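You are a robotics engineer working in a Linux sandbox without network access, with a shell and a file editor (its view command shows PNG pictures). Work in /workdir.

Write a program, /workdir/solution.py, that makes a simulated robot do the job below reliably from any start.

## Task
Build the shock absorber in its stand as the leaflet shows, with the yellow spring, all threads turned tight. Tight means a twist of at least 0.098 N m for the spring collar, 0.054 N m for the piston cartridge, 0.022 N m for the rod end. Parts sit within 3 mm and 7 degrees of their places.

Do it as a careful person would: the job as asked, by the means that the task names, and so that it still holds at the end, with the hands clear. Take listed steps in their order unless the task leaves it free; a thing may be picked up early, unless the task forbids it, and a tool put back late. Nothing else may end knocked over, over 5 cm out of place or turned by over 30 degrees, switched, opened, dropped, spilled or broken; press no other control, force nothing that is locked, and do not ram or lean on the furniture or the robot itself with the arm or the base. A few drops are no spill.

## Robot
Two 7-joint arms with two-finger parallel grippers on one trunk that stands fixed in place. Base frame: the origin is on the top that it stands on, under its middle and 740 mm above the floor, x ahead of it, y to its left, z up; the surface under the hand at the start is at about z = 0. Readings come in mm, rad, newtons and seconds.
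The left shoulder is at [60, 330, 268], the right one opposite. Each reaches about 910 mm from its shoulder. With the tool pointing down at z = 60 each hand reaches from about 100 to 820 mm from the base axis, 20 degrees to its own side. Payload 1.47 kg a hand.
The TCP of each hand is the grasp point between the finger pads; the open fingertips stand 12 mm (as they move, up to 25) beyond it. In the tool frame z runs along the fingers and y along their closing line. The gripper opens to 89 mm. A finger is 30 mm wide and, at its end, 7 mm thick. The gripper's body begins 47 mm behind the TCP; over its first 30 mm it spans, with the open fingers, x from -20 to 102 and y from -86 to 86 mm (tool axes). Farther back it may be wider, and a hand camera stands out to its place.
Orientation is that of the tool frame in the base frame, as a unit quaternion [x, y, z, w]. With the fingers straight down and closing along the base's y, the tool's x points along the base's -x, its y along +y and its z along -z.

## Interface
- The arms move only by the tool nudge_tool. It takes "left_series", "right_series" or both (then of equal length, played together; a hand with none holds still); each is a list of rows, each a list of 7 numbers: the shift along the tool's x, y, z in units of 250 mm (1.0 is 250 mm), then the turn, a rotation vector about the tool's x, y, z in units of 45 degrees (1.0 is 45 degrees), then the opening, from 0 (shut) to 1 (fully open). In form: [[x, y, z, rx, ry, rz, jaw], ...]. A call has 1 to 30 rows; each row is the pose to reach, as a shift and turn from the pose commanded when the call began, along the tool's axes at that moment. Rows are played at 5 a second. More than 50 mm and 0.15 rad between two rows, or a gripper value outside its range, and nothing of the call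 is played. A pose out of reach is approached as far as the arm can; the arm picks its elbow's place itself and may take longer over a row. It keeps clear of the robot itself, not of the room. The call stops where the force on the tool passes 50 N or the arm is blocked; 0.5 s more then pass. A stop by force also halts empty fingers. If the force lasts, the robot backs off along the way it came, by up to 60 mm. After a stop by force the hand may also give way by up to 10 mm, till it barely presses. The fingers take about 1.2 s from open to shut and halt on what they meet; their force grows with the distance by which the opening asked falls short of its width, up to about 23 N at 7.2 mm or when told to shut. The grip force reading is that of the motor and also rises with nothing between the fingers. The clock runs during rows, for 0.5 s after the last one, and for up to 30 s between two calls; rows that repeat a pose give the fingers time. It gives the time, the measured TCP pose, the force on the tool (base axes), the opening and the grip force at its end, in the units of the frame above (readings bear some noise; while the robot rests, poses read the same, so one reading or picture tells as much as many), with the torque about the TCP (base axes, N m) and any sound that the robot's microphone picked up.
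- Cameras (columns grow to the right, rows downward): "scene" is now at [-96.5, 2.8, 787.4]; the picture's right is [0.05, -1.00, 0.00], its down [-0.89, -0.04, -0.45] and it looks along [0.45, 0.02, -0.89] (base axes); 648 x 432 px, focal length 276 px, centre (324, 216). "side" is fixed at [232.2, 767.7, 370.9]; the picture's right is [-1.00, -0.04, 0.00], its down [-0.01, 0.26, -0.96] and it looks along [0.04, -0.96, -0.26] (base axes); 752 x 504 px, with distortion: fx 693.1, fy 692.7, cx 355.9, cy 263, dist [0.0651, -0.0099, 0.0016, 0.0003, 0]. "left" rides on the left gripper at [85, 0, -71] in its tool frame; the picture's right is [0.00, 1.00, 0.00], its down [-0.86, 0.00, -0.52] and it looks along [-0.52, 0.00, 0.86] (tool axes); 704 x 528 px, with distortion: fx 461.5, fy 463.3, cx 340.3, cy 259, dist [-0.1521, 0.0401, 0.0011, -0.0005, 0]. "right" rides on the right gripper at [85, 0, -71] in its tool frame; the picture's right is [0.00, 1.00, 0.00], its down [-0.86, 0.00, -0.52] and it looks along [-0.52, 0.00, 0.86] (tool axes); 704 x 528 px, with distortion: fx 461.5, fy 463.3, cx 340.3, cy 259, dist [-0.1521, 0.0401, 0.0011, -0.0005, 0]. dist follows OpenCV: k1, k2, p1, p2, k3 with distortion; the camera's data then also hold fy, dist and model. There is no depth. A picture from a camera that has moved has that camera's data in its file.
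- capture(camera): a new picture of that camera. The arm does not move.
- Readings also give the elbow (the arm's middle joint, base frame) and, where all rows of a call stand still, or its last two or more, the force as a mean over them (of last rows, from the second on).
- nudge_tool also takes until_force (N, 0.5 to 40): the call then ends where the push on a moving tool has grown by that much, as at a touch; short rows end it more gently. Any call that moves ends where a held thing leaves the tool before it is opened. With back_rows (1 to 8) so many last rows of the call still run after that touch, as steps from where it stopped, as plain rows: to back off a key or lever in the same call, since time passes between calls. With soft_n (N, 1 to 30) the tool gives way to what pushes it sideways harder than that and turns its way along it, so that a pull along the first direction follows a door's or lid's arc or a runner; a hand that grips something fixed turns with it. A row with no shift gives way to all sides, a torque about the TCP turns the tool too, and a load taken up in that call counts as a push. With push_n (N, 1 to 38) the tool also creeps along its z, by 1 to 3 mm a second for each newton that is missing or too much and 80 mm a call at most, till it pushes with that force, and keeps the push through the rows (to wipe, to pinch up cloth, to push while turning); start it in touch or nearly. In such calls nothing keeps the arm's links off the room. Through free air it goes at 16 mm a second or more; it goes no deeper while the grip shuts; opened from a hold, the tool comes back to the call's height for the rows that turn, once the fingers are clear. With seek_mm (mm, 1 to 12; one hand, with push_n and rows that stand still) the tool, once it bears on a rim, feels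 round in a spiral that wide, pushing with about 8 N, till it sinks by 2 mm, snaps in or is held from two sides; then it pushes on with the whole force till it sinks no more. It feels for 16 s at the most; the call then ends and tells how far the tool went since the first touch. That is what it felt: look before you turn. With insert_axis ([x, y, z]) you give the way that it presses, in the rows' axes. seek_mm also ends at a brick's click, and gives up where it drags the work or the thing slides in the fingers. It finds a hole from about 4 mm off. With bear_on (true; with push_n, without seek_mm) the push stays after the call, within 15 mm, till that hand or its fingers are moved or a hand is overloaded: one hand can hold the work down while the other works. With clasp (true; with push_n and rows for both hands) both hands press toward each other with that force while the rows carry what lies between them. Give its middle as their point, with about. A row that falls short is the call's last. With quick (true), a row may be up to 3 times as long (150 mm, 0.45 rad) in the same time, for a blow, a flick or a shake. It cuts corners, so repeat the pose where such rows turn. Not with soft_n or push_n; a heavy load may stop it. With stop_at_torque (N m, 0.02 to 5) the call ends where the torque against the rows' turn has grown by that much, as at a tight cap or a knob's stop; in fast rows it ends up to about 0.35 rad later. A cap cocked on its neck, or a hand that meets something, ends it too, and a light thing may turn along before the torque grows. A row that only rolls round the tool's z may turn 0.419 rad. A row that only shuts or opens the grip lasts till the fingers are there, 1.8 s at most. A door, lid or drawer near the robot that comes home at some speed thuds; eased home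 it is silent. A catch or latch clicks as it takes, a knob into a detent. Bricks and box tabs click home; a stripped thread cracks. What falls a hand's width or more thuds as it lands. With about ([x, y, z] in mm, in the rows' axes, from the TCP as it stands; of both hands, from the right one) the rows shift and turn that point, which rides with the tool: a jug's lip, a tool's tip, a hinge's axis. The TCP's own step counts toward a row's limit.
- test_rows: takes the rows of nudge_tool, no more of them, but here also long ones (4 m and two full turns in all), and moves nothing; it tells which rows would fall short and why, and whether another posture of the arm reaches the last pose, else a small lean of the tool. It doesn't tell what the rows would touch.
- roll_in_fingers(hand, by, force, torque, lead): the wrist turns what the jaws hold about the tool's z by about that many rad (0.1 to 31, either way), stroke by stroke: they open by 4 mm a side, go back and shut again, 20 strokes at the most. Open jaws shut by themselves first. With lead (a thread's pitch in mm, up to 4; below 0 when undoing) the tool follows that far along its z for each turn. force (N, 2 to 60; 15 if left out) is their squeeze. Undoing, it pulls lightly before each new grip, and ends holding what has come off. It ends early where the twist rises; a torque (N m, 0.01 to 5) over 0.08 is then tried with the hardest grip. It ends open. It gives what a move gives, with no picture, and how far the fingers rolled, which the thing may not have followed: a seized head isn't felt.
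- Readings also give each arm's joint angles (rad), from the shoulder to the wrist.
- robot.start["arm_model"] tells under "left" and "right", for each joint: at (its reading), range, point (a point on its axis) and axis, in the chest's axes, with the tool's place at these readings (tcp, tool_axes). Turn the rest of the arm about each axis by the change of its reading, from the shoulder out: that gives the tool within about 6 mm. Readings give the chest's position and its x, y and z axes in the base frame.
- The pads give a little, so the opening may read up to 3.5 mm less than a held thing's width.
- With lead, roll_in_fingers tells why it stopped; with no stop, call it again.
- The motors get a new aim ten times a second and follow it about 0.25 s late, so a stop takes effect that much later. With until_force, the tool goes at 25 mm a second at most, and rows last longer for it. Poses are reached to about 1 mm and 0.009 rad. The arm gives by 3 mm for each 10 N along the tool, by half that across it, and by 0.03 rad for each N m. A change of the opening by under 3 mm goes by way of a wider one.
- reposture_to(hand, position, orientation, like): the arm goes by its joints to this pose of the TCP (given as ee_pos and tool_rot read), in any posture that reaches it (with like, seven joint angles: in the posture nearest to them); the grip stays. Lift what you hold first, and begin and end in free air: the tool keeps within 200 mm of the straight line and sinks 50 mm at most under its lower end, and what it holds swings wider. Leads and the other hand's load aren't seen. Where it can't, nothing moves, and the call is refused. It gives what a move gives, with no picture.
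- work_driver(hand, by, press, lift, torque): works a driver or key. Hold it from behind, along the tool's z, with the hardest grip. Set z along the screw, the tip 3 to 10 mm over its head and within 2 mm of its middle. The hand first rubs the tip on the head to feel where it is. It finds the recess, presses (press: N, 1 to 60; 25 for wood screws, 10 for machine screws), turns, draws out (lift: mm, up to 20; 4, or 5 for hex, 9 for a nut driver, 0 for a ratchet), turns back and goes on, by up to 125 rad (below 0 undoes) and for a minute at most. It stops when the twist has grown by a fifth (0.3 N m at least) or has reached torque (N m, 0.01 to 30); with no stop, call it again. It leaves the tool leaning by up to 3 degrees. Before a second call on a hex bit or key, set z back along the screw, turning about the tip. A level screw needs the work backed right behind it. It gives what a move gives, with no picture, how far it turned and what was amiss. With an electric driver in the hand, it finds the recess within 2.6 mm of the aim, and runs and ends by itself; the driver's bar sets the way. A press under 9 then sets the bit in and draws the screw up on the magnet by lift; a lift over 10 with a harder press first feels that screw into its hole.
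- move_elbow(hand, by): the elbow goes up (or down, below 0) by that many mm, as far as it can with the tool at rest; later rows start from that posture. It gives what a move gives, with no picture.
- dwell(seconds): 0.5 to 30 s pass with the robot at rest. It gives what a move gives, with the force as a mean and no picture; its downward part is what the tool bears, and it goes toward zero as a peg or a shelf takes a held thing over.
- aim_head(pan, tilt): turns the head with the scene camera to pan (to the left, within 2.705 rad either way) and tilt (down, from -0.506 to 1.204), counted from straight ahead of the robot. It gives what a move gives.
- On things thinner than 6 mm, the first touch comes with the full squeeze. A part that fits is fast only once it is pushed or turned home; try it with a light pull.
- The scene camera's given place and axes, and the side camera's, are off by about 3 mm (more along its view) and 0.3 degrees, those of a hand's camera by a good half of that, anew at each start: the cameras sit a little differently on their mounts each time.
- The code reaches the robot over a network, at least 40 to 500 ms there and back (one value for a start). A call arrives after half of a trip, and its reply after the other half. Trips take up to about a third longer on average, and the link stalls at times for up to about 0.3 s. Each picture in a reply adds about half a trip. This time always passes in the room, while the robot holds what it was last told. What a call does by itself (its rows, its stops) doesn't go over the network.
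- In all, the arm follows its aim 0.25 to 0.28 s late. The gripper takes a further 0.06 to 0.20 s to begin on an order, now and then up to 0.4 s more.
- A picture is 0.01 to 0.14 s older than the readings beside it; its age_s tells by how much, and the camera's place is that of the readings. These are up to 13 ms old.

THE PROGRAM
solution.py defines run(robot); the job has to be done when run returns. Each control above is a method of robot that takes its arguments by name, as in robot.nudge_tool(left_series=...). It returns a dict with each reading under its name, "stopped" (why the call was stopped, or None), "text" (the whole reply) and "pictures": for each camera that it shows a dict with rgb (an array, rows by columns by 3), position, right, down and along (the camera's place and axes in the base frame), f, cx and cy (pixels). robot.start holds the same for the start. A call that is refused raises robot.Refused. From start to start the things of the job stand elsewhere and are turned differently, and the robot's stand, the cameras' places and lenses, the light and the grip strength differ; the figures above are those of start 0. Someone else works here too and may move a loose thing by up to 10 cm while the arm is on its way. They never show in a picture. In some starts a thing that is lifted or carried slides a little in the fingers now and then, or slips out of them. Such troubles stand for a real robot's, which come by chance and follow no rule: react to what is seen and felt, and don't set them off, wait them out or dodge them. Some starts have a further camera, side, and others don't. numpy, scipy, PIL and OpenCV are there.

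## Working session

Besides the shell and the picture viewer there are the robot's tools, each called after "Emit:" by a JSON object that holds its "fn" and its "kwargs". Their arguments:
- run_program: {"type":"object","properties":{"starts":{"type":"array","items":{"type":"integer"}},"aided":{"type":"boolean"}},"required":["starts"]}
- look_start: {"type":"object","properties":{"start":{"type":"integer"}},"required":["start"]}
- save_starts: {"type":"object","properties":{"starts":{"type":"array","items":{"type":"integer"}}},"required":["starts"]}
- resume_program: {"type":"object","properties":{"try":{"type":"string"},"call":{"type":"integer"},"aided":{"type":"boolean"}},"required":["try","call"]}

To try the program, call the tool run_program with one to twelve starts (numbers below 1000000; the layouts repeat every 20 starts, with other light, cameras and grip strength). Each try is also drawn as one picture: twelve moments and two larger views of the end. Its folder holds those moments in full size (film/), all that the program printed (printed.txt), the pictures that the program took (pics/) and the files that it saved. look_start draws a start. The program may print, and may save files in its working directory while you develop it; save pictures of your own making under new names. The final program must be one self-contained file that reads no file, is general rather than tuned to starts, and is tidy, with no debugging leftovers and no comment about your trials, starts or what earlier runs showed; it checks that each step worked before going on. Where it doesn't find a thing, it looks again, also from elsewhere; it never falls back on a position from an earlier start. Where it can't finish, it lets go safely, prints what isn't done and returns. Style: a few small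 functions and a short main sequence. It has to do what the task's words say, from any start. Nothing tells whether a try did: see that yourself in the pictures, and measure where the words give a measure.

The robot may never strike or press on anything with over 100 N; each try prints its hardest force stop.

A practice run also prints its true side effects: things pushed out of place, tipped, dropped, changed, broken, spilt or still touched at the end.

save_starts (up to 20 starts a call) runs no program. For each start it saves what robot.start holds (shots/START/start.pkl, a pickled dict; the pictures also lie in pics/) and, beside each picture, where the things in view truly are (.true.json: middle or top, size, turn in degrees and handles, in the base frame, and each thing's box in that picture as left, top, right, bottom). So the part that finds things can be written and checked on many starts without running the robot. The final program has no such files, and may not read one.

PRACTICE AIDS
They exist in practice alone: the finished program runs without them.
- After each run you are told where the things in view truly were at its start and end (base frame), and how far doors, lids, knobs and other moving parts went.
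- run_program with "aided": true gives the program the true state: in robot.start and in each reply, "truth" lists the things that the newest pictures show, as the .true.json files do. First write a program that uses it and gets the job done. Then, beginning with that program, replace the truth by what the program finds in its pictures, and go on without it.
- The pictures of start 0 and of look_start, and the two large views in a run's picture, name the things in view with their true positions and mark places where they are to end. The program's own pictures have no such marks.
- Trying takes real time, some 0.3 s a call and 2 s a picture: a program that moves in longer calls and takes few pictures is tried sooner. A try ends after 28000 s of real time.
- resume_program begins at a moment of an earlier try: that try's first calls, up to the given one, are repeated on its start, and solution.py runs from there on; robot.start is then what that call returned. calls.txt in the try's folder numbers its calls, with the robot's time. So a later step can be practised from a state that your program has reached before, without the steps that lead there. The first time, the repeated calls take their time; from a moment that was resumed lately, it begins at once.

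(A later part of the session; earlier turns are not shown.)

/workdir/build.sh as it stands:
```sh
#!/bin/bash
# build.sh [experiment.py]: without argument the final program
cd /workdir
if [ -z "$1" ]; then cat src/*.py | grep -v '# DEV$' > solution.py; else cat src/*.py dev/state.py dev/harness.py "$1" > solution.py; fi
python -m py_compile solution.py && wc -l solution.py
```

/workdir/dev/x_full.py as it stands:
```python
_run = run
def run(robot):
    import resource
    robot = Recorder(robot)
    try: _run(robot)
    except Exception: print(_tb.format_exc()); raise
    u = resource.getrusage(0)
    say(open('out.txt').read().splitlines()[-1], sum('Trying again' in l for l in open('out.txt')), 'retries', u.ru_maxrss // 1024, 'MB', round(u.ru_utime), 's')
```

View /workdir/dev/m.png

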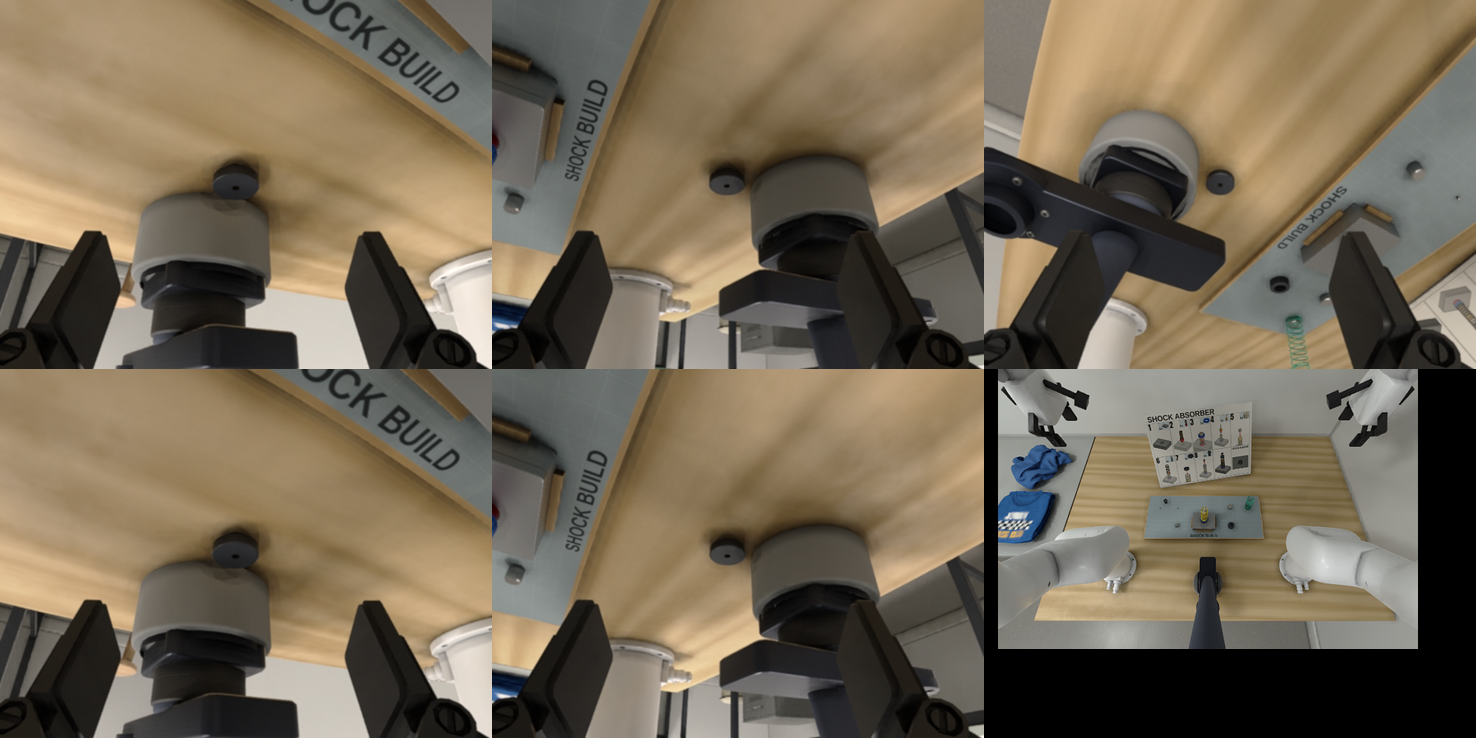

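```bash
cd /workdir/dev && export OMP_NUM_THREADS=1 && cat prep.py tk.py | head -120; ls /tmp/poses*.pkl; (nohup python t_mc.py 5 0 1 2 3 4 5 6 7 8 9 > /tmp/mc0.txt 2>&1 &) ; (nohup python t_mc.py 5 10 11 13 14 15 16 17 18 19 > /tmp/mc1.txt 2>&1 &) ; sleep 1
```

```text
from t6 import *
def prepared(n):
    """cell with calibration + survey views for layout n (cached)"""
    log=readlog(gather(n)); cell=logcell(log); vs=logviews(cell,log); th=logtruth(log); f=f'/tmp/prep{n}.pkl'
    if os.path.exists(f):
        cell.board,cell.leaflet,cell.stand,cell.arms[0].mount,cell.arms[1].mount=pickle.load(open(f,'rb'))
    else:
        cell.board=find_board(vs[0]); cell.leaflet=find_leaflet([vs[0]],cell.board@shift(200,0,0),(90,200,30)); cell.stand=cell.board@STAND_PLACE
        S,_=fit(StandTop([]),cell.stand,vs[5:10:4],cell.stand,[6,6,0,0,0,1.5]); cell.stand=S; cell.board=S@inv(STAND_PLACE)
        calibrate(cell,vs[1:]); S,sh=fit(StandTop([]),S,vs[1:],S,[2,2,0,0,0,1.5]); cell.stand=S; cell.board=S@inv(STAND_PLACE)
        pickle.dump((cell.board,cell.leaflet,cell.stand,cell.arms[0].mount,cell.arms[1].mount),open(f,'wb'))
    cell.axis=cell.stand
    for a in cell.arms: a.mat=mat_colour(cell,[v for v in vs[1:] if v.arm is a])
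    return cell,vs[1:],th
def overlay(view,items,centre,half,size=400,others=(),gain=1.3,image=None):
    c=view.project(np.array(centre,float)); px=half*view.focal[0]/np.linalg.norm(view.pose[:3,3]-centre); k=size/2/px
    M=np.array([[k,0,size/2-k*c[0]],[0,k,size/2-k*c[1]]])
    im=cv2.warpAffine(view.rgb if image is None else np.nan_to_num(image)[...,None]*np.float32([190,190,190]),M,(size,size),flags=cv2.INTER_CUBIC); im=np.ascontiguousarray((np.clip(im/255*gain,0,1)**.7*255).astype(np.uint8))
    for shape,pose in items:
        p,t=shape.contour(apply(inv(pose),view.pose[:3,3])); p=apply(pose,p); p=p[view.sees(p,[*[q for s,P in items for q in s.solids(P)],*others])]
        for q in view.project(p)*k+M[:,2]: cv2.circle(im,(int(q[0]*8),int(q[1]*8)),7,(255,0,255),-1,cv2.LINE_AA,3)
    return im[::-1,::-1]
def snapview(cell,f,side):
    d=pickle.load(open(f'/workdir/runs/{f}.pkl','rb')); cell.reply={**cell.reply,**d['last']}
    for a in cell.arms: a.opening=a.read('grip_width')
    return View(d['pic'],cell.arms[side=='right'])

PAL=dict(red=(255,0,0),blue=(0,80,255),gold=(255,140,0),pale=(255,255,255),dark=(200,0,200),yellow=(0,200,0))
def classes(v):
    im=v.rgb.mean(-1,keepdims=True)*np.ones(3)*0.45
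    for k in ('yellow','red','blue','gold','pale','dark'):
        m=v.colours[k][...,None]*(0.6 if k=='yellow' else 1); im=im*(1-m)+m*np.array(PAL[k])
    im[v.fingers>0]*=0.5
    return im[::-1,::-1]
import pickle,sys,time,glob,json
src=''.join(open(f).read() for f in sorted(glob.glob('/workdir/src/*.py')))
exec(compile(src,'/workdir/dev/all.py','exec')); open('/workdir/dev/all.py','w').write(src)
np.set_printoptions(suppress=True,precision=2,linewidth=200,legacy='1.25')
def true(cell,part): return ''
def state(*a): pass
def start(s): return pickle.load(open(f'/workdir/shots/{s}/start.pkl','rb'))
def truth(s):
    th={}
    for f in glob.glob(f'/workdir/shots/{s}/pics/*.true.json'):
        for t in json.load(open(f))['things']: th[t['name']]=t
    return th
def save(f,ims,cols=None):
    cols=cols or len(ims); h=max(i.shape[0] for i in ims); w=max(i.shape[1] for i in ims)
    M=np.zeros((h*((len(ims)+cols-1)//cols),w*cols,3),np.uint8)
    for k,i in enumerate(ims):
        if i.ndim==2: i=np.dstack([i]*3)
        M[(k//cols)*h:(k//cols)*h+i.shape[0],(k%cols)*w:(k%cols)*w+i.shape[1]]=np.clip(i,0,255)
    cv2.imwrite(f,M[:,:,::-1])
def rundir(r):
    return sorted(glob.glob('/workdir/runs/*'),key=lambda p:(int(p.split('/')[-1].split('_')[0]),p))[-1] if r=='-' else sorted(glob.glob(f'/workdir/runs/{r}*'))[0]
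def readlog(r):
    out=[]; f=open(rundir(r)+'/log.pkl','rb')
    while True:
        try: out.append(pickle.load(f))
        except EOFError: return out
def decode(r):
    if not isinstance(r,dict): return r
    r=dict(r); r['pictures']={c:{**p,'rgb':cv2.imdecode(p['rgb'],1)} for c,p in r['pictures'].items()}; return r
class Stub:
    class Refused(Exception): pass
    def __init__(s,r): s.start=r
def logcell(log):
    return Cell(Stub(decode(log[0][2])))
def logview(cell,log,k):
    name,kw,r=log[k]; last=[x[2] for x in log[:k] if isinstance(x[2],dict) and 'left_ee_pos' in x[2]][-1]; cell.reply={**cell.reply,**last,**decode(r)}; c=kw['camera']
    for a in cell.arms: a.opening=a.read('grip_width')
    v=View(cell.reply['pictures'][c],{a.side:a for a in cell.arms}.get(c)); v.k=k; return v
def logviews(cell,log,lo=0,hi=10**9):
    return [logview(cell,log,k) for k,(n,kw,r) in enumerate(log) if n=='capture' and lo<=k<=hi]
def logtruth(log,hi=10**9):
    th={}
    for n,kw,r in log[:hi]:
        if isinstance(r,dict):
            for t in r.get('truth') or []: th[t['name']]=t
    return th
def brief(r): return ''
def quiet(): globals()['print']=lambda *a,**k:None
/tmp/poses0.pkl
/tmp/poses1.pkl
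/tmp/poses10.pkl
/tmp/poses11.pkl
/tmp/poses13.pkl
/tmp/poses14.pkl
/tmp/poses15.pkl
/tmp/poses16.pkl
/tmp/poses17.pkl
/tmp/poses18.pkl
/tmp/poses19.pkl
/tmp/poses2.pkl
/tmp/poses3.pkl
/tmp/poses4.pkl
/tmp/poses5.pkl
/tmp/poses6.pkl
/tmp/poses7.pkl
/tmp/poses8.pkl
/tmp/poses9.pkl
```

```bash
cd /workdir && ./build.sh dev/x_full.py
```

```text
1672 solution.py
```

Emit:
{"fn": "run_program", "kwargs": {"starts": [60,61,62,63,64,65,66,67,68,69,70,71]}}

```text
start 60: the simulator could not run this start; take another

start 61: the simulator could not run this start; take another

start 62: the program ran to its end; ended at 1554 s after 573 calls; force stops 0; side effects: none; picture: runs/031_start62/film.png
truly, at the start (base frame, mm): shock body middle [274.0, -24.0, 47.0], turned -90.0 degrees; bump stop middle [335.0, -205.0, 14.0], turned 163.0 degrees; yellow spring middle [202.0, -162.0, 39.0], turned -71.0 degrees; spring cup middle [184.0, -248.0, 6.0], turned 21.0 degrees; spring collar middle [403.0, 92.0, 13.0], turned -129.0 degrees; piston cartridge middle [244.0, 74.0, 43.0], turned 19.0 degrees; rod end middle [229.0, -75.0, 22.0], turned 4.0 degrees; green spring middle [359.0, -319.0, 48.0], turned -90.0 degrees; shock leaflet middle [596.0, -119.0, 133.0], turned -99.0 degrees; shock stand middle [289.0, -134.0, 21.0], turned -90.0 degrees; shock board middle [319.0, -134.0, 12.0], turned -90.0 degrees
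truly, at the end (base frame, mm): shock body middle [289.0, -135.0, 51.0], turned -94.0 degrees; bump stop middle [290.0, -135.0, 106.0], turned -103.0 degrees; yellow spring middle [290.0, -134.0, 86.0], turned 67.0 degrees; spring cup middle [289.0, -135.0, 127.0], turned -139.0 degrees; spring collar middle [289.0, -134.0, 43.0], turned 151.0 degrees; piston cartridge middle [289.0, -135.0, 107.0], turned 139.0 degrees; rod end middle [289.0, -136.0, 145.0], turned 92.0 degrees; green spring middle [359.0, -319.0, 48.0], turned -90.0 degrees; folded blue t-shirt middle [313.0, 615.0, 31.0], turned -89.0 degrees
The shock absorber is built. 1 retries 331 MB 128 s

start 63: the simulator could not run this start; take another

start 64: the program ran to its end; ended at 1502 s after 617 calls; force stops 0; side effects: none; picture: runs/031_start64/film.png
truly, at the start (base frame, mm): shock body middle [274.0, -24.0, 47.0], turned -90.0 degrees; yellow spring middle [405.0, 64.0, 48.0], turned 10.0 degrees; spring cup middle [163.0, -186.0, 6.0], turned 153.0 degrees; spring collar middle [376.0, -41.0, 13.0], turned 177.0 degrees; piston cartridge middle [286.0, -64.0, 43.0], turned -165.0 degrees; rod end middle [319.0, 121.0, 5.0], turned -12.0 degrees; shock leaflet middle [593.0, -204.0, 133.0], turned -78.0 degrees; shock stand middle [289.0, -134.0, 21.0], turned -90.0 degrees; green spring middle [359.0, -319.0, 48.0], turned -90.0 degrees; shock board middle [319.0, -134.0, 12.0], turned -90.0 degrees
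truly, at the end (base frame, mm): shock body middle [289.0, -134.0, 51.0], turned -96.0 degrees; bump stop middle [289.0, -133.0, 106.0], turned 33.0 degrees; yellow spring middle [289.0, -134.0, 86.0], turned -79.0 degrees; spring cup middle [289.0, -133.0, 127.0], turned 62.0 degrees; spring collar middle [289.0, -134.0, 43.0], turned 76.0 degrees; piston cartridge middle [289.0, -133.0, 107.0], turned 121.0 degrees; rod end middle [289.0, -133.0, 145.0], turned 62.0 degrees; green spring middle [359.0, -319.0, 48.0], turned -90.0 degrees; folded blue t-shirt middle [313.0, 615.0, 31.0], turned -89.0 degrees; shock leaflet middle [593.0, -204.0, 133.0], turned -78.0 degrees
The shock absorber is built. 1 retries 328 MB 153 s

start 65: the simulator could not run this start; take another

start 66: the simulator could not run this start; take another

start 67: the simulator could not run this start; take another

start 68: the simulator could not run this start; take another

start 69: the simulator could not run this start; take another

start 70: the program ran to its end; ended at 1486 s after 636 calls; force stops 0; side effects: none; picture: runs/031_start70/film.png
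truly, at the start (base frame, mm): shock body middle [274.0, 76.0, 47.0], turned -90.0 degrees; bump stop middle [404.0, -160.0, 14.0], turned -126.0 degrees; yellow spring middle [471.0, 12.0, 13.0], turned -92.0 degrees; spring cup middle [427.0, -84.0, 10.0], turned 56.0 degrees; spring collar middle [183.0, 142.0, 4.0], turned 2.0 degrees; piston cartridge middle [357.0, -260.0, 43.0], turned -129.0 degrees; rod end middle [436.0, 97.0, 5.0], turned 78.0 degrees; shock leaflet middle [603.0, -79.0, 133.0], turned -103.0 degrees; green spring middle [359.0, -219.0, 48.0], turned -90.0 degrees; shock stand middle [289.0, -34.0, 21.0], turned -90.0 degrees; shock board middle [319.0, -34.0, 12.0], turned -90.0 degrees; blue t-shirt middle [572.0, 734.0, 30.0], its own corners (two of the hem, then the upper outer ends) [[650.0, 648.0, 25.0], [664.0, 693.0, 30.0], [621.0, 857.0, 21.0], [649.0, 720.0, 73.0]], the middle of its top edge [528.0, 790.0, 13.0], 20% lying open; folded blue t-shirt middle [314.0, 715.0, 31.0], turned -89.0 degrees
truly, at the end (base frame, mm): shock body middle [289.0, -34.0, 51.0], turned -96.0 degrees; bump stop middle [289.0, -35.0, 106.0], turned 34.0 degrees; yellow spring middle [290.0, -35.0, 86.0], turned -32.0 degrees; spring cup middle [289.0, -35.0, 127.0], turned 62.0 degrees; spring collar middle [289.0, -34.0, 43.0], turned -133.0 degrees; piston cartridge middle [289.0, -35.0, 107.0], turned -54.0 degrees; rod end middle [289.0, -35.0, 145.0], turned -82.0 degrees; green spring middle [359.0, -219.0, 48.0], turned -90.0 degrees
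The shock absorber is built. 1 retries 329 MB 154 s

start 71: the simulator could not run this start; take another
```

```bash
cd /workdir; ls runs | grep ^031; ls runs/031_start60 2>/dev/null; free -m; df -h /workdir /tmp | cat; du -sh runs; ps aux --sort=-rss | head -5 | cut -c1-150; cat /tmp/mc0.txt /tmp/mc1.txt
```

```text
031_start60
031_start61
031_start62
031_start63
031_start64
031_start65
031_start66
031_start67
031_start68
031_start69
031_start70
031_start71
log.pkl
out.txt
pics
printed.txt
solution.py
states.pkl
               total        used        free      shared  buff/cache   available
Mem:            3984         372        3299          13         548        3612
Swap:              0           0           0
Filesystem      Size  Used Avail Use% Mounted on
/dev/vda        252G  7.9G   74G  10% /
/dev/vda        252G  7.9G   74G  10% /
6.2G	runs
USER       PID %CPU %MEM    VSZ   RSS TTY      STAT START   TIME COMMAND
root         1  0.4  0.3  66804 14424 ?        S<Ll Dec22   3:20 /process_api --firecracker-init --addr 0.0.0.0:2024 --max-ws-buffer-size 32768 --bloc
agent    15282  0.0  0.1   7112  4236 ?        R    06:11   0:00 ps aux --sort=-rss
agent    15283  0.0  0.0   7696  3332 ?        S    06:11   0:00 head -5
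1 yellow spring [ 180. -166.   13.] rel [-139.  -32.] tilt 90 ['noroute', 'ok'] 340 s
1 rod end [ 345. -339.    9.] rel [  26. -205.] tilt 0 ['nograsp'] 5 s
2 spring cup [ 162. -317.   -0.] rel [-157. -184.] tilt 0 ['noroute', 'ok'] 15 s
3 yellow spring [  50. -129.   77.] rel [-169. -145.] tilt 180 ['noroute', 'ok'] 50 s
3 rod end [129. 264.   7.] rel [-90. 248.] tilt 98 ['nograsp'] 2 s
4 bump stop [ 236. -349.   19.] rel [ -83. -215.] tilt 180 ['noroute', 'noroute', 'noroute', 'noroute'] 36 s
4 bump stop [ 260. -344.   19.] rel [ -60. -210.] tilt 180 ['noroute', 'noroute', 'noroute', 'noroute'] 25 s
5 spring collar [ 124. -255.    0.] rel [-145. -120.] tilt 0 ['nograsp'] 31 s
7 spring cup [68. 29. -0.] rel [-201.   13.] tilt 0 ['noroute', 'noroute', 'noroute', 'noroute'] 89 s
300 cases 9 troubled 6 failed
11 spring collar [  26. -104.    0.] rel [-243.  -20.] tilt 0 ['noroute', 'ok'] 88 s
11 yellow spring [ 71. -88.  14.] rel [-198.   -5.] tilt 91 ['noroute', 'noroute', 'noroute', 'ok'] 74 s
13 spring cup [ 163. -307.   -0.] rel [-105. -323.] tilt 0 ['noroute', 'ok'] 7 s
13 rod end [ 62. 193.   0.] rel [-207.  177.] tilt 0 ['noroute', 'ok'] 50 s
17 bump stop [ 40. 201.   0.] rel [-179.  135.] tilt 0 ['noroute', 'ok'] 57 s
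17 bump stop [ 33. 220.   0.] rel [-186.  154.] tilt 0 ['noroute', 'noroute', 'ok'] 46 s
17 yellow spring [ 55. -68.  77.] rel [-164. -134.] tilt 180 ['noroute', 'ok'] 17 s
17 yellow spring [ -35. -179.   77.] rel [-254. -245.] tilt 180 ['noroute', 'noroute', 'noroute', 'noroute'] 136 s
17 yellow spring [   7. -200.   77.] rel [-212. -266.] tilt 180 ['noroute', 'noroute', 'noroute', 'ok'] 321 s
270 cases 9 troubled 1 failed
```

```bash
cd /workdir && for s in 62 64 70; do echo "--- $s"; awk '/===== rod end/{f=1} f' runs/031_start$s/out.txt | cut -c1-210 | grep -v '^\[ *-\?[0-9]*\.' | tail -32; done
```

```text
--- 62
[481] entered right t 1216.5 [283.1, -135.4, 173.7] F [0.2, 0.4, 0.4] T [-0.02, -0.07, -0.03] w 15.0 27.5 stopped in row 8 (right hand): the force on the tool changed by as much as was asked; the 
[482] upright right t 1217.9 [283.4, -133.8, 173.3] F [-0.2, 0.5, 0.0] T [0.02, -0.01, 0.01] w 15.0 27.3 
[482] low right t 1217.9 [283.4, -133.8, 173.3] F [-0.2, 0.5, 0.0] T [0.02, -0.01, 0.01] w 15.0 27.3 
[483] low right t 1219.9 [283.9, -133.4, 173.3] F [0.1, -0.1, 0.7] T [-0.02, 0.02, 0.02] w 15.0 28.4 stopped in row 4 (right hand): the force on the tool changed by as much as was asked; the 
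axis [0.49, 0.47, 0.26] [ 0.09 -0.29 19.91] [  0.62   6.58 139.31]
inspect rod end 3 [(0.66, 136.5), (0.65, 136.7), (0.33, 136.8), (0.32, 136.3)] [ -0.24  -0.43 136.53] None
===== rod end 495 1241.1
approach rod end right pitch 0 lean 3 in tool [ 0. -0. 32.] 14.5 0.0
[507] upright right t 1266.1 [288.9, -134.3, 168.3] F [0.4, 0.6, 0.2] T [-0.03, 0.0, 0.03] w 15.0 27.9 
[507] low right t 1266.1 [288.9, -134.3, 168.3] F [0.4, 0.6, 0.2] T [-0.03, 0.0, 0.03] w 15.0 27.9 
[508] low right t 1268.2 [288.4, -133.1, 168.6] F [0.3, -1.0, 1.0] T [-0.09, -0.05, 0.03] w 15.0 28.2 stopped in row 5 (right hand): the force on the tool changed by as much as was asked; the 
[509] rolled right t 1329.6 [289.4, -133.0, 166.2] F [-0.8, -0.9, -0.1] T [-0.01, -0.03, -0.05] w 22.5 0.0 
['fingers rolled: 18.5', 'strokes: 7']
[512] rolled right t 1403.1 [288.8, -131.6, 161.8] F [0.2, -0.3, 0.2] T [0.01, -0.02, -0.01] w 22.5 0.0 
['fingers rolled: 18.85', 'strokes: 7']
[515] rolled right t 1428.1 [288.4, -133.8, 163.4] F [0.1, -0.3, -0.1] T [-0.01, -0.02, 0.0] w 22.5 0.1 the twist at the wrist rose to the torque asked for
['fingers rolled: 0.192', 'strokes: 2', 'stopped: the twist at the wrist rose to the torque asked for']
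[516] rolled right t 1440.1 [288.3, -133.7, 163.3] F [0.1, -0.4, -0.3] T [-0.03, 0.0, -0.01] w 23.1 0.0 the twist at the wrist rose to the torque asked for
['fingers rolled: 0.035', 'strokes: 2', 'stopped: the twist at the wrist rose to the torque asked for']
axis [0.5, 0.5, 0.5] [-0.04 -0.43 19.72] [  0.15   0.16 139.32]
inspect rod end 3 [(0.71, 132.3), (0.38, 132.3), (0.37, 132.2), (0.33, 132.0)] [ -0.15  -0.23 132.34] None
===== straighten 528 1460.5 -0.30793172817554415 1.0
approach rod end right pitch 0 lean 0 in tool [ 0. -0. 32.] 14.5 0.0
[536] upright right t 1479.5 [288.9, -132.9, 164.8] F [0.9, -0.9, -1.7] T [-0.12, -0.01, 0.01] w 14.8 28.0 
axis [0.49, 0.49, 0.3] [ 0.22 -0.3  19.91] [  0.96   7.97 139.22]
inspect rod end 3 [(0.66, 132.3), (0.62, 132.4), (0.37, 132.2), (0.36, 132.2)] [ -0.2   -0.2  132.35] None
===== straighten 548 1500.0 0.48210537173063917 -1.0
approach rod end right pitch 0 lean 4 in tool [ 0.  0. 32.] 14.5 0.0
[558] upright right t 1524.5 [288.6, -135.3, 164.5] F [0.7, 1.7, 3.2] T [0.1, 0.02, 0.0] w 14.8 27.4 
axis [0.5, 0.51, 0.51] [ 0.1  -0.38 19.77] [  0.36  -1.31 139.37]
inspect rod end 3 [(0.63, 132.4), (0.63, 132.5), (0.31, 132.4), (0.31, 132.3)] [ -0.13  -0.27 132.44] None
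The shock absorber is built.
--- 64
last look 0.76 0.98 [-0.32  0.34 -0.  ]
[528] closed left t 1191.4 [236.2, 71.3, 38.8] F [0.3, 0.1, 0.9] T [-0.02, 0.01, -0.03] w 15.1 26.0 
hold rod end 2 [0.46, 0.36, 0.48, 0.44] [ 0.01  0.06 -0.54] [ 0.92  0.17 -1.3 ]
axis [0.21, 0.54, 0.56] [-0.23 -0.14 20.12] [ -0.66  -6.23 139.57]
[548] above left t 1224.3 [314.1, -141.7, 163.0] F [1.0, 1.1, 1.0] T [-0.01, -0.01, -0.04] w 15.1 25.7 
[549] entered left t 1226.6 [313.8, -141.7, 157.3] F [-0.1, 0.3, 2.9] T [0.06, 0.05, 0.02] w 15.1 25.7 
[551] upright left t 1229.4 [314.4, -134.1, 157.5] F [0.4, 0.3, 2.2] T [0.0, 0.0, 0.0] w 15.1 26.0 
[551] low left t 1229.4 [314.4, -134.1, 157.5] F [0.4, 0.3, 2.2] T [0.0, 0.0, 0.0] w 15.1 26.0 
[552] low left t 1230.7 [314.4, -134.0, 157.5] F [0.3, 0.2, 2.5] T [0.03, 0.03, 0.0] w 15.1 25.9 
axis [0.48, 0.47, 0.19] [-0.06 -0.2  20.14] [ -0.23   8.32 139.43]
inspect rod end 3 [(0.6, 136.5), (0.59, 136.5), (0.57, 136.5), (0.36, 136.8)] [  0.23  -0.24 136.51] None
===== rod end 565 1255.0
approach rod end right pitch 0 lean 4 in tool [ 0. -0. 32.] 14.5 0.0
[576] upright right t 1277.9 [289.3, -133.9, 167.7] F [0.1, -0.1, 2.8] T [-0.08, 0.06, 0.01] w 14.7 26.0 
[576] low right t 1277.9 [289.3, -133.9, 167.7] F [0.1, -0.1, 2.8] T [-0.08, 0.06, 0.01] w 14.7 26.0 
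[577] low right t 1279.8 [289.7, -133.6, 167.7] F [0.6, -0.4, 0.8] T [0.0, 0.03, 0.02] w 14.7 25.9 stopped in row 5 (right hand): the force on the tool changed by as much as was asked; the 
[578] rolled right t 1342.2 [288.5, -133.7, 164.5] F [1.3, 0.6, 0.5] T [-0.02, 0.0, 0.01] w 22.4 0.0 
['fingers rolled: 18.151', 'strokes: 7']
[579] rolled right t 1411.6 [288.6, -135.0, 162.3] F [-0.1, 0.5, 0.1] T [0.01, 0.03, 0.03] w 22.4 0.1 
['fingers rolled: 18.85', 'strokes: 7']
[582] rolled right t 1436.8 [288.9, -134.5, 163.1] F [0.6, -0.3, 0.1] T [0.01, 0.02, 0.0] w 22.4 0.0 the twist at the wrist rose to the torque asked for
['fingers rolled: 0.838', 'strokes: 2', 'stopped: the twist at the wrist rose to the torque asked for']
[583] rolled right t 1448.5 [288.7, -134.2, 162.9] F [0.3, -0.6, -0.5] T [0.02, 0.0, -0.04] w 20.5 0.1 the twist at the wrist rose to the torque asked for
['fingers rolled: 0.035', 'strokes: 2', 'stopped: the twist at the wrist rose to the torque asked for']
axis [0.47, 0.47, 0.47] [-0.37  0.   19.89] [ -0.75  -0.03 139.48]
inspect rod end 3 [(0.57, 132.6), (0.57, 132.5), (0.31, 132.3), (0.3, 132.4)] [ -0.04  -0.04 132.56] None
===== straighten 595 1464.3 151.8990524528445 1.0
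approach rod end right pitch 0 lean 0 in tool [ 0. -0. 32.] 14.5 0.0
[602] upright right t 1478.4 [289.9, -133.3, 163.9] F [0.3, 0.2, 0.7] T [-0.06, 0.04, 0.0] w 14.8 26.2 
axis [0.53, 0.53, 0.53] [ 0.02  0.14 19.94] [ -0.38   0.98 139.54]
inspect rod end 3 [(0.57, 132.5), (0.56, 132.4), (0.55, 132.5), (0.3, 132.5)] [  0.23  -0.2  132.46] None
The shock absorber is built.
--- 70
last look 0.62 0.51 [ 0.44 -0.09  0.  ]
[505] closed left t 1115.7 [444.9, 96.6, 28.2] F [0.1, 0.6, -0.2] T [-0.01, 0.04, 0.03] w 14.8 27.8 
Trying again: no way to hand the rod end over.
===== rod end 516 1142.2
close rod end 1.28 [282.3, 119.3, 15.9] 98 None
approach rod end left pitch 90 lean 8 in tool [-5.   0.  22.4] 10.6 1.44
last look 0.55 0.59 [0.27 0.03 0.  ]
[540] closed left t 1183.0 [283.6, 119.2, 38.2] F [-0.4, 0.2, -0.8] T [-0.01, 0.01, -0.02] w 10.6 27.4 
hold rod end 3 [0.35, 0.27, 0.35, 0.25] [ 0.26 -0.08 -0.88] [ 0.08 -1.33 -0.39]
hold rod end 3 [0.46, 0.41, 0.48, 0.32] [ 1.16 -0.02 -0.2 ] [ 0.68 -0.28 -0.81]
axis [0.45, 0.5, 0.49] [-0.11 -0.19 20.04] [ -0.27  -2.93 139.61]
[582] above right t 1258.8 [289.1, -38.1, 179.9] F [0.2, 0.0, -0.6] T [-0.01, 0.0, 0.01] w 15.9 28.2 
[583] entered right t 1261.0 [289.5, -37.3, 174.1] F [0.0, -0.5, 0.4] T [-0.07, 0.03, 0.02] w 15.9 27.8 
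[589] upright right t 1267.4 [290.7, -34.4, 174.1] F [0.1, 0.4, 0.5] T [0.0, 0.03, -0.01] w 15.9 28.1 
[589] low right t 1267.4 [290.7, -34.4, 174.1] F [0.1, 0.4, 0.5] T [0.0, 0.03, -0.01] w 15.9 28.1 
[590] low right t 1268.9 [290.9, -34.2, 174.1] F [-0.2, 0.4, 0.4] T [-0.02, 0.01, 0.03] w 15.9 28.2 stopped in row 4 (right hand): the force on the tool changed by as much as was asked; the 
[591] rolled right t 1331.1 [290.4, -35.2, 169.8] F [-0.4, 0.4, -0.4] T [-0.04, -0.01, -0.02] w 23.6 0.2 
['fingers rolled: 21.118', 'strokes: 7']
[593] rolled right t 1391.6 [290.0, -34.8, 168.9] F [-0.4, -0.9, 0.3] T [-0.03, -0.01, -0.02] w 22.6 0.1 
['fingers rolled: 15.882', 'strokes: 6']
[595] rolled right t 1413.8 [288.9, -35.3, 169.2] F [0.5, -0.2, -0.1] T [0.01, 0.02, 0.01] w 22.5 0.2 the twist at the wrist rose to the torque asked for
['fingers rolled: 0.384', 'strokes: 2', 'stopped: the twist at the wrist rose to the torque asked for']
[598] rolled right t 1427.2 [289.0, -34.1, 170.0] F [-0.4, 0.2, 0.2] T [-0.02, 0.0, -0.03] w 23.2 0.2 the twist at the wrist rose to the torque asked for
['fingers rolled: 0.035', 'strokes: 2', 'stopped: the twist at the wrist rose to the torque asked for']
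axis [0.5, 0.49, 0.48] [ 0.02  0.06 20.06] [ -0.04  -0.17 139.66]
inspect rod end 3 [(0.67, 132.3), (0.65, 132.4), (0.36, 132.2), (0.35, 132.1)] [  0.08   0.23 132.33] None
===== straighten 611 1444.3 7.827801478008291 -1.0
approach rod end right pitch 0 lean 0 in tool [ 0. -0. 32.] 14.5 0.0
[621] upright right t 1462.1 [289.6, -34.7, 164.8] F [-0.5, 0.8, 1.6] T [0.1, 0.02, 0.01] w 14.9 27.9 
axis [0.47, 0.47, 0.47] [ 0.02  0.19 20.05] [ -0.    -0.59 139.65]
inspect rod end 3 [(0.58, 132.4), (0.34, 132.1), (0.32, 132.2), (0.27, 132.1)] [ -0.05   0.33 132.37] None
The shock absorber is built.
```

```bash
cd /workdir && for s in 60 61 63 65 66 67 68 69 71; do echo "--- $s: $(cat runs/031_start$s/printed.txt | tail -2 | cut -c1-200) | $(grep '=====' runs/031_start$s/out.txt | tail -1) | $(stat -c %y runs/031_start$s/log.pkl | cut -c12-19) | $(tail -1 runs/031_start$s/out.txt | cut -c1-100)"; done; for s in 62 64 70; do stat -c %y runs/031_start$s/log.pkl; done; stat -c '%y %n' /tmp/mc?.txt; dmesg 2>/dev/null | tail -5; grep -h -m1 '===== straighten' runs/030_*/out.txt
```

```text
--- 60:  | ===== bump stop 267 706.5 | 05:06:58 | close bump stop 1.5 [395.1, -273.8, 9.1] 0 None
--- 61:  | ===== bump stop 249 609.8 | 05:06:51 | close bump stop 1.56 [398.1, 45.4, 19.0] 180 None
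--- 63:  | ===== piston cartridge 229 551.1 | 05:11:47 | ['fingers rolled: 0.035', 'strokes: 2', 'stopped: the twist at the wrist rose to the torque asked fo
--- 65:  | ===== bump stop 263 650.5 | 05:10:24 | [284] closed left t 713.1 [145.0, 34.3, 26.1] F [-0.7, -0.8, 0.0] T [0.02, -0.02, 0.01] w 14.0 27.3 
--- 66:  | ===== bump stop 259 631.7 | 05:09:32 | [280] closed left t 667.6 [407.4, 55.1, 34.4] F [-0.4, -0.2, -0.3] T [-0.03, -0.04, -0.01] w 13.6 28
--- 67:  | ===== piston cartridge 212 554.5 | 05:14:42 | ['fingers rolled: 0.035', 'strokes: 2', 'stopped: the twist at the wrist rose to the torque asked fo
--- 68:  | ===== bump stop 276 644.2 | 05:06:55 | close bump stop 1.57 [433.9, 84.8, 10.0] 180 None
--- 69:  | ===== bump stop 261 638.1 | 05:08:41 | [282] closed right t 678.1 [447.2, -19.1, 25.7] F [0.4, 0.5, 0.5] T [0.01, -0.02, 0.05] w 14.0 25.1 
--- 71:  | ===== piston cartridge 271 664.0 | 05:07:13 | ===== piston cartridge 271 664.0
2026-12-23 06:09:09.960108136 +0000
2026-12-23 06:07:58.584111342 +0000
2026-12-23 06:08:31.208109877 +0000
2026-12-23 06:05:23.877412198 +0000 /tmp/mc0.txt
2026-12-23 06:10:58.392891606 +0000 /tmp/mc1.txt
===== straighten 473 1147.2 -0.5649398187251783 -1.0
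===== straighten 594 1545.0 -0.3940340962365714 1.0
===== straighten 576 1316.0 -3.4110140287139576 1.0
===== straighten 568 1367.4 -8.320360288230725 1.0
===== straighten 508 1347.8 -2.4480028054579686 1.0
===== straighten 750 1608.3 -0.21813004499540195 -1.0
===== straighten 576 1590.3 -0.7585755738846007 1.0
===== straighten 587 1524.3 -1.0014374525713818 -1.0
===== straighten 582 1496.1 -5.364407073072572 -1.0
===== straighten 508 1227.0 -0.46623648334262363 1.0
```

```bash
cd /workdir && grep -H -i 'trying\|refused' runs/031_*/out.txt | cut -c1-170; awk '/===== rod end/{f=1} f' runs/031_start64/out.txt | cut -c1-210 | head -14;  awk '/===== rod end/{f=1} f' runs/031_start70/out.txt | cut -c1-210 | head -8
```

```text
runs/031_start62/out.txt:Trying again: turning the spring collar ended: the grip shut on nothing.
runs/031_start64/out.txt:REFUSED reposture_to it found no way there; nothing moved
runs/031_start64/out.txt:REFUSED reposture_to it found no way there; nothing moved
runs/031_start64/out.txt:REFUSED reposture_to it found no way there; nothing moved
runs/031_start64/out.txt:REFUSED reposture_to it found no way there; nothing moved
runs/031_start64/out.txt:REFUSED reposture_to it found no way there; nothing moved
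runs/031_start64/out.txt:Trying again: the right arm found no way to its place.
runs/031_start68/out.txt:REFUSED reposture_to it found no way there; nothing moved
runs/031_start69/out.txt:REFUSED reposture_to it found no way there; nothing moved
runs/031_start70/out.txt:Trying again: no way to hand the rod end over.
===== rod end 463 1058.2
close rod end 1.59 [316.2, 109.1, 7.3] 99 None
approach rod end left pitch 60 lean 39 in tool [-4.59 -0.   32.7 ] 14.5 2.85
last look 0.67 0.91 [-0.11 -0.09  0.  ]
[481] closed left t 1093.3 [321.1, 132.2, 29.0] F [0.4, 0.1, -0.6] T [0.0, -0.02, -0.03] w 15.0 25.7 
Trying again: the right arm found no way to its place.
===== rod end 510 1155.5
close rod end 1.36 [259.7, 67.6, 16.4] 98 None
approach rod end left pitch 60 lean 38 in tool [-4.59 -0.   32.7 ] 14.5 2.85
last look 0.76 0.98 [-0.32  0.34 -0.  ]
[528] closed left t 1191.4 [236.2, 71.3, 38.8] F [0.3, 0.1, 0.9] T [-0.02, 0.01, -0.03] w 15.1 26.0 
hold rod end 2 [0.46, 0.36, 0.48, 0.44] [ 0.01  0.06 -0.54] [ 0.92  0.17 -1.3 ]
axis [0.21, 0.54, 0.56] [-0.23 -0.14 20.12] [ -0.66  -6.23 139.57]
[548] above left t 1224.3 [314.1, -141.7, 163.0] F [1.0, 1.1, 1.0] T [-0.01, -0.01, -0.04] w 15.1 25.7 
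===== rod end 483 1071.9
close rod end 1.36 [423.8, 100.2, 7.6] 100 None
approach rod end left pitch 105 lean 6 in tool [-23.39  -0.    19.04] 14.5 1.82
last look 0.62 0.51 [ 0.44 -0.09  0.  ]
[505] closed left t 1115.7 [444.9, 96.6, 28.2] F [0.1, 0.6, -0.2] T [-0.01, 0.04, 0.03] w 14.8 27.8 
Trying again: no way to hand the rod end over.
===== rod end 516 1142.2
close rod end 1.28 [282.3, 119.3, 15.9] 98 None
```

```bash
cd /workdir; awk '/===== spring collar/{f=1} /===== piston/{f=0} f' runs/031_start62/out.txt | cut -c1-230; cd dev; OMP_NUM_THREADS=1 python t_moves.py 031_start64 480 511 | cut -c1-200; cat t_moves.py
```

```text
===== spring collar 135 267.2
close spring collar 1.74 [403.0, 92.0, 17.1] 180 None
approach spring collar left pitch 0 lean 0 in tool [ 0.   0.  26.4] 28.2 1.14
last look 0.71 0.98 [-0.35  0.16 -0.  ]
[154] closed left t 300.3 [402.9, 92.3, 36.2] F [0.1, 0.9, -1.2] T [0.0, 0.01, -0.01] w 28.4 27.9 
hold spring collar 3 [0.54, 0.52, 0.54, 0.54] [-0.46  0.16  1.99] [-0.    1.26  0.  ]
axis [0.64, 0.63, 0.62] [-0.22 -0.02 19.76] [-0.44  3.57 88.67]
[171] above left t 328.4 [287.9, -128.6, 120.0] F [0.0, 0.3, 0.0] T [-0.01, 0.0, 0.01] w 28.0 28.0 
[-0.36  0.16 91.24]
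[172] entered left t 331.2 [288.1, -128.3, 111.9] F [-0.3, -0.5, 0.1] T [-0.04, 0.0, -0.02] w 28.0 28.0 
[-0.19  0.88 83.16]
[174] upright left t 334.1 [289.1, -133.8, 112.1] F [0.8, -0.8, -0.2] T [0.0, 0.04, 0.02] w 28.0 27.6 
[175] low left t 338.4 [288.5, -134.2, 74.0] F [0.0, -0.1, -0.1] T [-0.01, 0.0, 0.01] w 28.0 27.9 
[-0.19 -0.28 44.86] 42.0
[176] low left t 340.7 [288.5, -134.2, 71.3] F [0.2, 0.1, 0.0] T [0.01, 0.04, -0.04] w 28.0 27.7 stopped in row 7 (left hand): the force on the tool changed by as much as was asked; the c
[-0.19 -0.28 42.16] 42.0
[177] rolled left t 425.7 [288.3, -133.3, 73.0] F [0.4, 0.2, 1.1] T [-0.02, 0.02, 0.02] w 18.6 27.7 the grip shut on nothing
['fingers rolled: 15.882', 'strokes: 6', 'stopped: the grip shut on nothing']
Trying again: turning the spring collar ended: the grip shut on nothing.
axis [0.51, 0.51, 0.5] [ 0.01 -0.33 19.74] [-0.7   1.04 88.72]
inspect spring collar 3 [(0.63, 39.5), (0.62, 39.6), (0.21, 47.6), (0.18, 82.7)] [-0.13 -0.05 39.54] None
===== spring collar 192 448.1
approach spring collar right pitch 0 lean 1 in tool [ 0.  -0.  22.5] 28.2 0.51
[200] upright right t 465.0 [289.1, -133.8, 60.6] F [-1.3, -0.2, 2.6] T [-0.04, 0.06, -0.02] w 28.4 27.9 
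[200] low right t 465.0 [289.1, -133.8, 60.6] F [-1.3, -0.2, 2.6] T [-0.04, 0.06, -0.02] w 28.4 27.9 
[ 0.05 -0.29 39.27] 42
[201] low right t 466.2 [289.1, -133.7, 60.6] F [-0.8, -0.1, 2.1] T [0.01, 0.03, 0.01] w 28.4 27.5 
[ 0.05 -0.19 39.27] 42
[202] rolled right t 482.6 [289.0, -133.9, 60.2] F [-0.4, -0.5, -0.5] T [0.0, 0.01, -0.03] w 42.3 0.1 the twist at the wrist rose to the torque asked for
['fingers rolled: 2.67', 'strokes: 3', 'stopped: the twist at the wrist rose to the torque asked for']
[203] rolled right t 496.2 [289.2, -133.4, 60.4] F [-0.1, 0.0, 0.9] T [0.02, -0.01, 0.01] w 42.5 0.0 the twist at the wrist rose to the torque asked for
['fingers rolled: 0.14', 'strokes: 2', 'stopped: the twist at the wrist rose to the torque asked for']
axis [0.5, 0.51, 0.49] [ 0.34 -0.03 19.76] [ 0.09 -0.29 88.76]
inspect spring collar 3 [(0.66, 39.2), (0.63, 39.3), (0.22, 47.3), (0.17, 80.8)] [-0.19 -0.1  39.17] None
480 left 4 cmd [-1.53 -7.3  -9.33] got [ -1.4  -8.8 -10.3] dq [ 17  45  19 -14  63 -25 -38] Fz 0.3 
481 left 2 cmd [ 0.  0. -0.] got [ 0.   0.1 -0.1] dq [ 0  0  0  0  0  0 -2] Fz -0.6 
482 left 9 cmd [ 0.05 -0.11 60.  ] got [ 0.4  1.5 60.2] dq [ -26 -242  -10   42 -220  103  260] Fz -0.5 
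483 reposture_to left [ 313. -142.  177.] [0.703, 0.92, 0.119, 1.04, 0.62, 1.958, -2.297]
484 left 2 cmd [ 0. -0. -0.] got [0.1 0.1 0. ] dq [ 0 -2  0  2  0 -1  0] Fz 1.0 
485 right 2 cmd [0. 0. 0.] got [0. 0. 0.] dq [0 0 0 0 0 0 0] Fz 0.2 
486 capture left [] [] 
487 reposture_to right [ 340. -380.  460.] [-0.084, -0.532, -0.054, 1.85, -0.031, 1.824, -1.705]
488 reposture_to right [ 183. -140.  258.] [1.7, -1.077, 0.021, 2.85, -0.66, 1.499, -1.34]
489 reposture_to right [ 221. -140.  211.] [1.475, -1.072, -0.014, 2.991, -0.737, 1.246, -1.419]
490 right 2 cmd [-0.  0.  0.] got [-0.1  0.1  0.1] dq [ 2 -3  0  2  0  0  0] Fz -0.3 
491 capture right [] [] 
492 reposture_to right [255. -81. 211.] [1.232, -0.15, 0.031, 2.309, -0.476, 1.496, -0.667]
493 right 2 cmd [ 0.  0. -0.] got [-0.2 -0.5  0. ] dq [ 2 -4  0  2 -2 -2 -1] Fz 0.0 
494 capture right [] [] 
495 right 2 cmd [ 0.  0. -0.] got [0.  0.1 0. ] dq [0 0 0 0 0 0 0] Fz 0.4 
496 right 3 cmd [-18.73  32.73  46.67] got [-17.8  31.9  49. ] dq [  23   37   51 -183   40  159  -11] Fz 0.0 
497 right 3 cmd [ 0.12  0.14 60.  ] got [-0.8  0.7 58.6] dq [  -7  -26   17 -135   -2  148  -63] Fz -0.4 
498 right 3 cmd [  0.13 -60.     0.14] got [  0.  -60.7  -0.4] dq [ -23 -201  -20  194  -10  -14  -45] Fz -1.0 
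499 reposture_to right [217. -76. 365.] [1.347, -0.246, 0.044, 1.962, -0.442, 1.939, -0.763]
500 reposture_to right [ 340. -380.  400.] [-0.096, -0.613, -0.051, 2.089, -0.03, 1.665, -1.71]
501 left 2 cmd [ 0. -0. -0.] got [0.  0.1 0. ] dq [0 0 0 0 0 0 0] Fz 0.6 
502 left 3 cmd [ 0.06 -0.   50.  ] got [ 0.  -1.8 50.4] dq [-15 -28  28 -82  17  83  82] Fz -0.6 
503 reposture_to left [ 313. -143.  260.] [0.716, 0.883, 0.091, 0.88, 0.7, 2.119, -2.173]
504 reposture_to left [259.  66.  75.] [0.873, -0.173, 0.054, 2.735, 0.019, 0.578, -2.491]
505 left 21 cmd [  0.07  -0.09 -40.  ] got [  0.5  -0.2 -29.9] dq [  -6  103    2   14   -7 -117    6] Fz 0.9 STOP
506 left 2 cmd [-0. -0.  0.] got [0. 0. 0.] dq [ 0  0  0  0  0  0 -2] Fz 0.4 
507 left 3 cmd [ 0.02  0.12 60.  ] got [-1.2 -1.7 58.5] dq [   6 -187    3  -44   14  228   -4] Fz 0.6 
508 left 2 cmd [-0.  0. -0.] got [ 0.   1.1 -0.1] dq [-2 -1 -1  4  0  0 -1] Fz 0.0 
509 left 3 cmd [ 0.03  0.24 60.  ] got [ 0.5 -0.2 61.8] dq [   2 -138   -7  -89    0  226   -4] Fz 0.3 
510 reposture_to left [340. 380. 400.] [-0.094, -0.613, -0.054, 2.091, -0.03, 1.662, -1.709]
511 left 2 cmd [0. 0. 0.] got [ 0.2 -0.3 -0.1] dq [ 0  0  2 -2  0  1  0] Fz -0.1 
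from tk import *
import builtins
log=readlog(sys.argv[1]); lo,hi=int(sys.argv[2]),int(sys.argv[3])
last=None
for k,(n,kw,r) in enumerate(log):
    if isinstance(r,dict) and 'left_ee_pos' in r:
        if lo<=k<=hi:
            if n=='nudge_tool':
                side='left' if 'left_series' in kw else 'right'; rows=np.array(kw[side+'_series'])
                R=Rotation.from_quat(last[side+'_tool_rot']).as_matrix()
                builtins.print(k,side,len(rows),'cmd',R@rows[-1,:3]*250,'got',np.subtract(r[side+'_ee_pos'],last[side+'_ee_pos']),'dq',np.int32(np.round(1000*np.subtract(r[side+'_joint angles'],last[side+'_joint angles']))),'Fz',r[side+'_ft_force'][2],'STOP' if r['stopped'] else '')
            else: builtins.print(k,n,kw.get('hand',''),np.round(kw.get('position',[])), r[kw['hand']+'_joint angles'] if 'hand' in kw else '')
        last=r
    elif lo<=k<=hi: builtins.print(k,n,kw.get('hand',kw.get('camera')),np.round(kw.get('position',[])),np.round(kw.get('like',[]),2),r if isinstance(r,str) else '')
```

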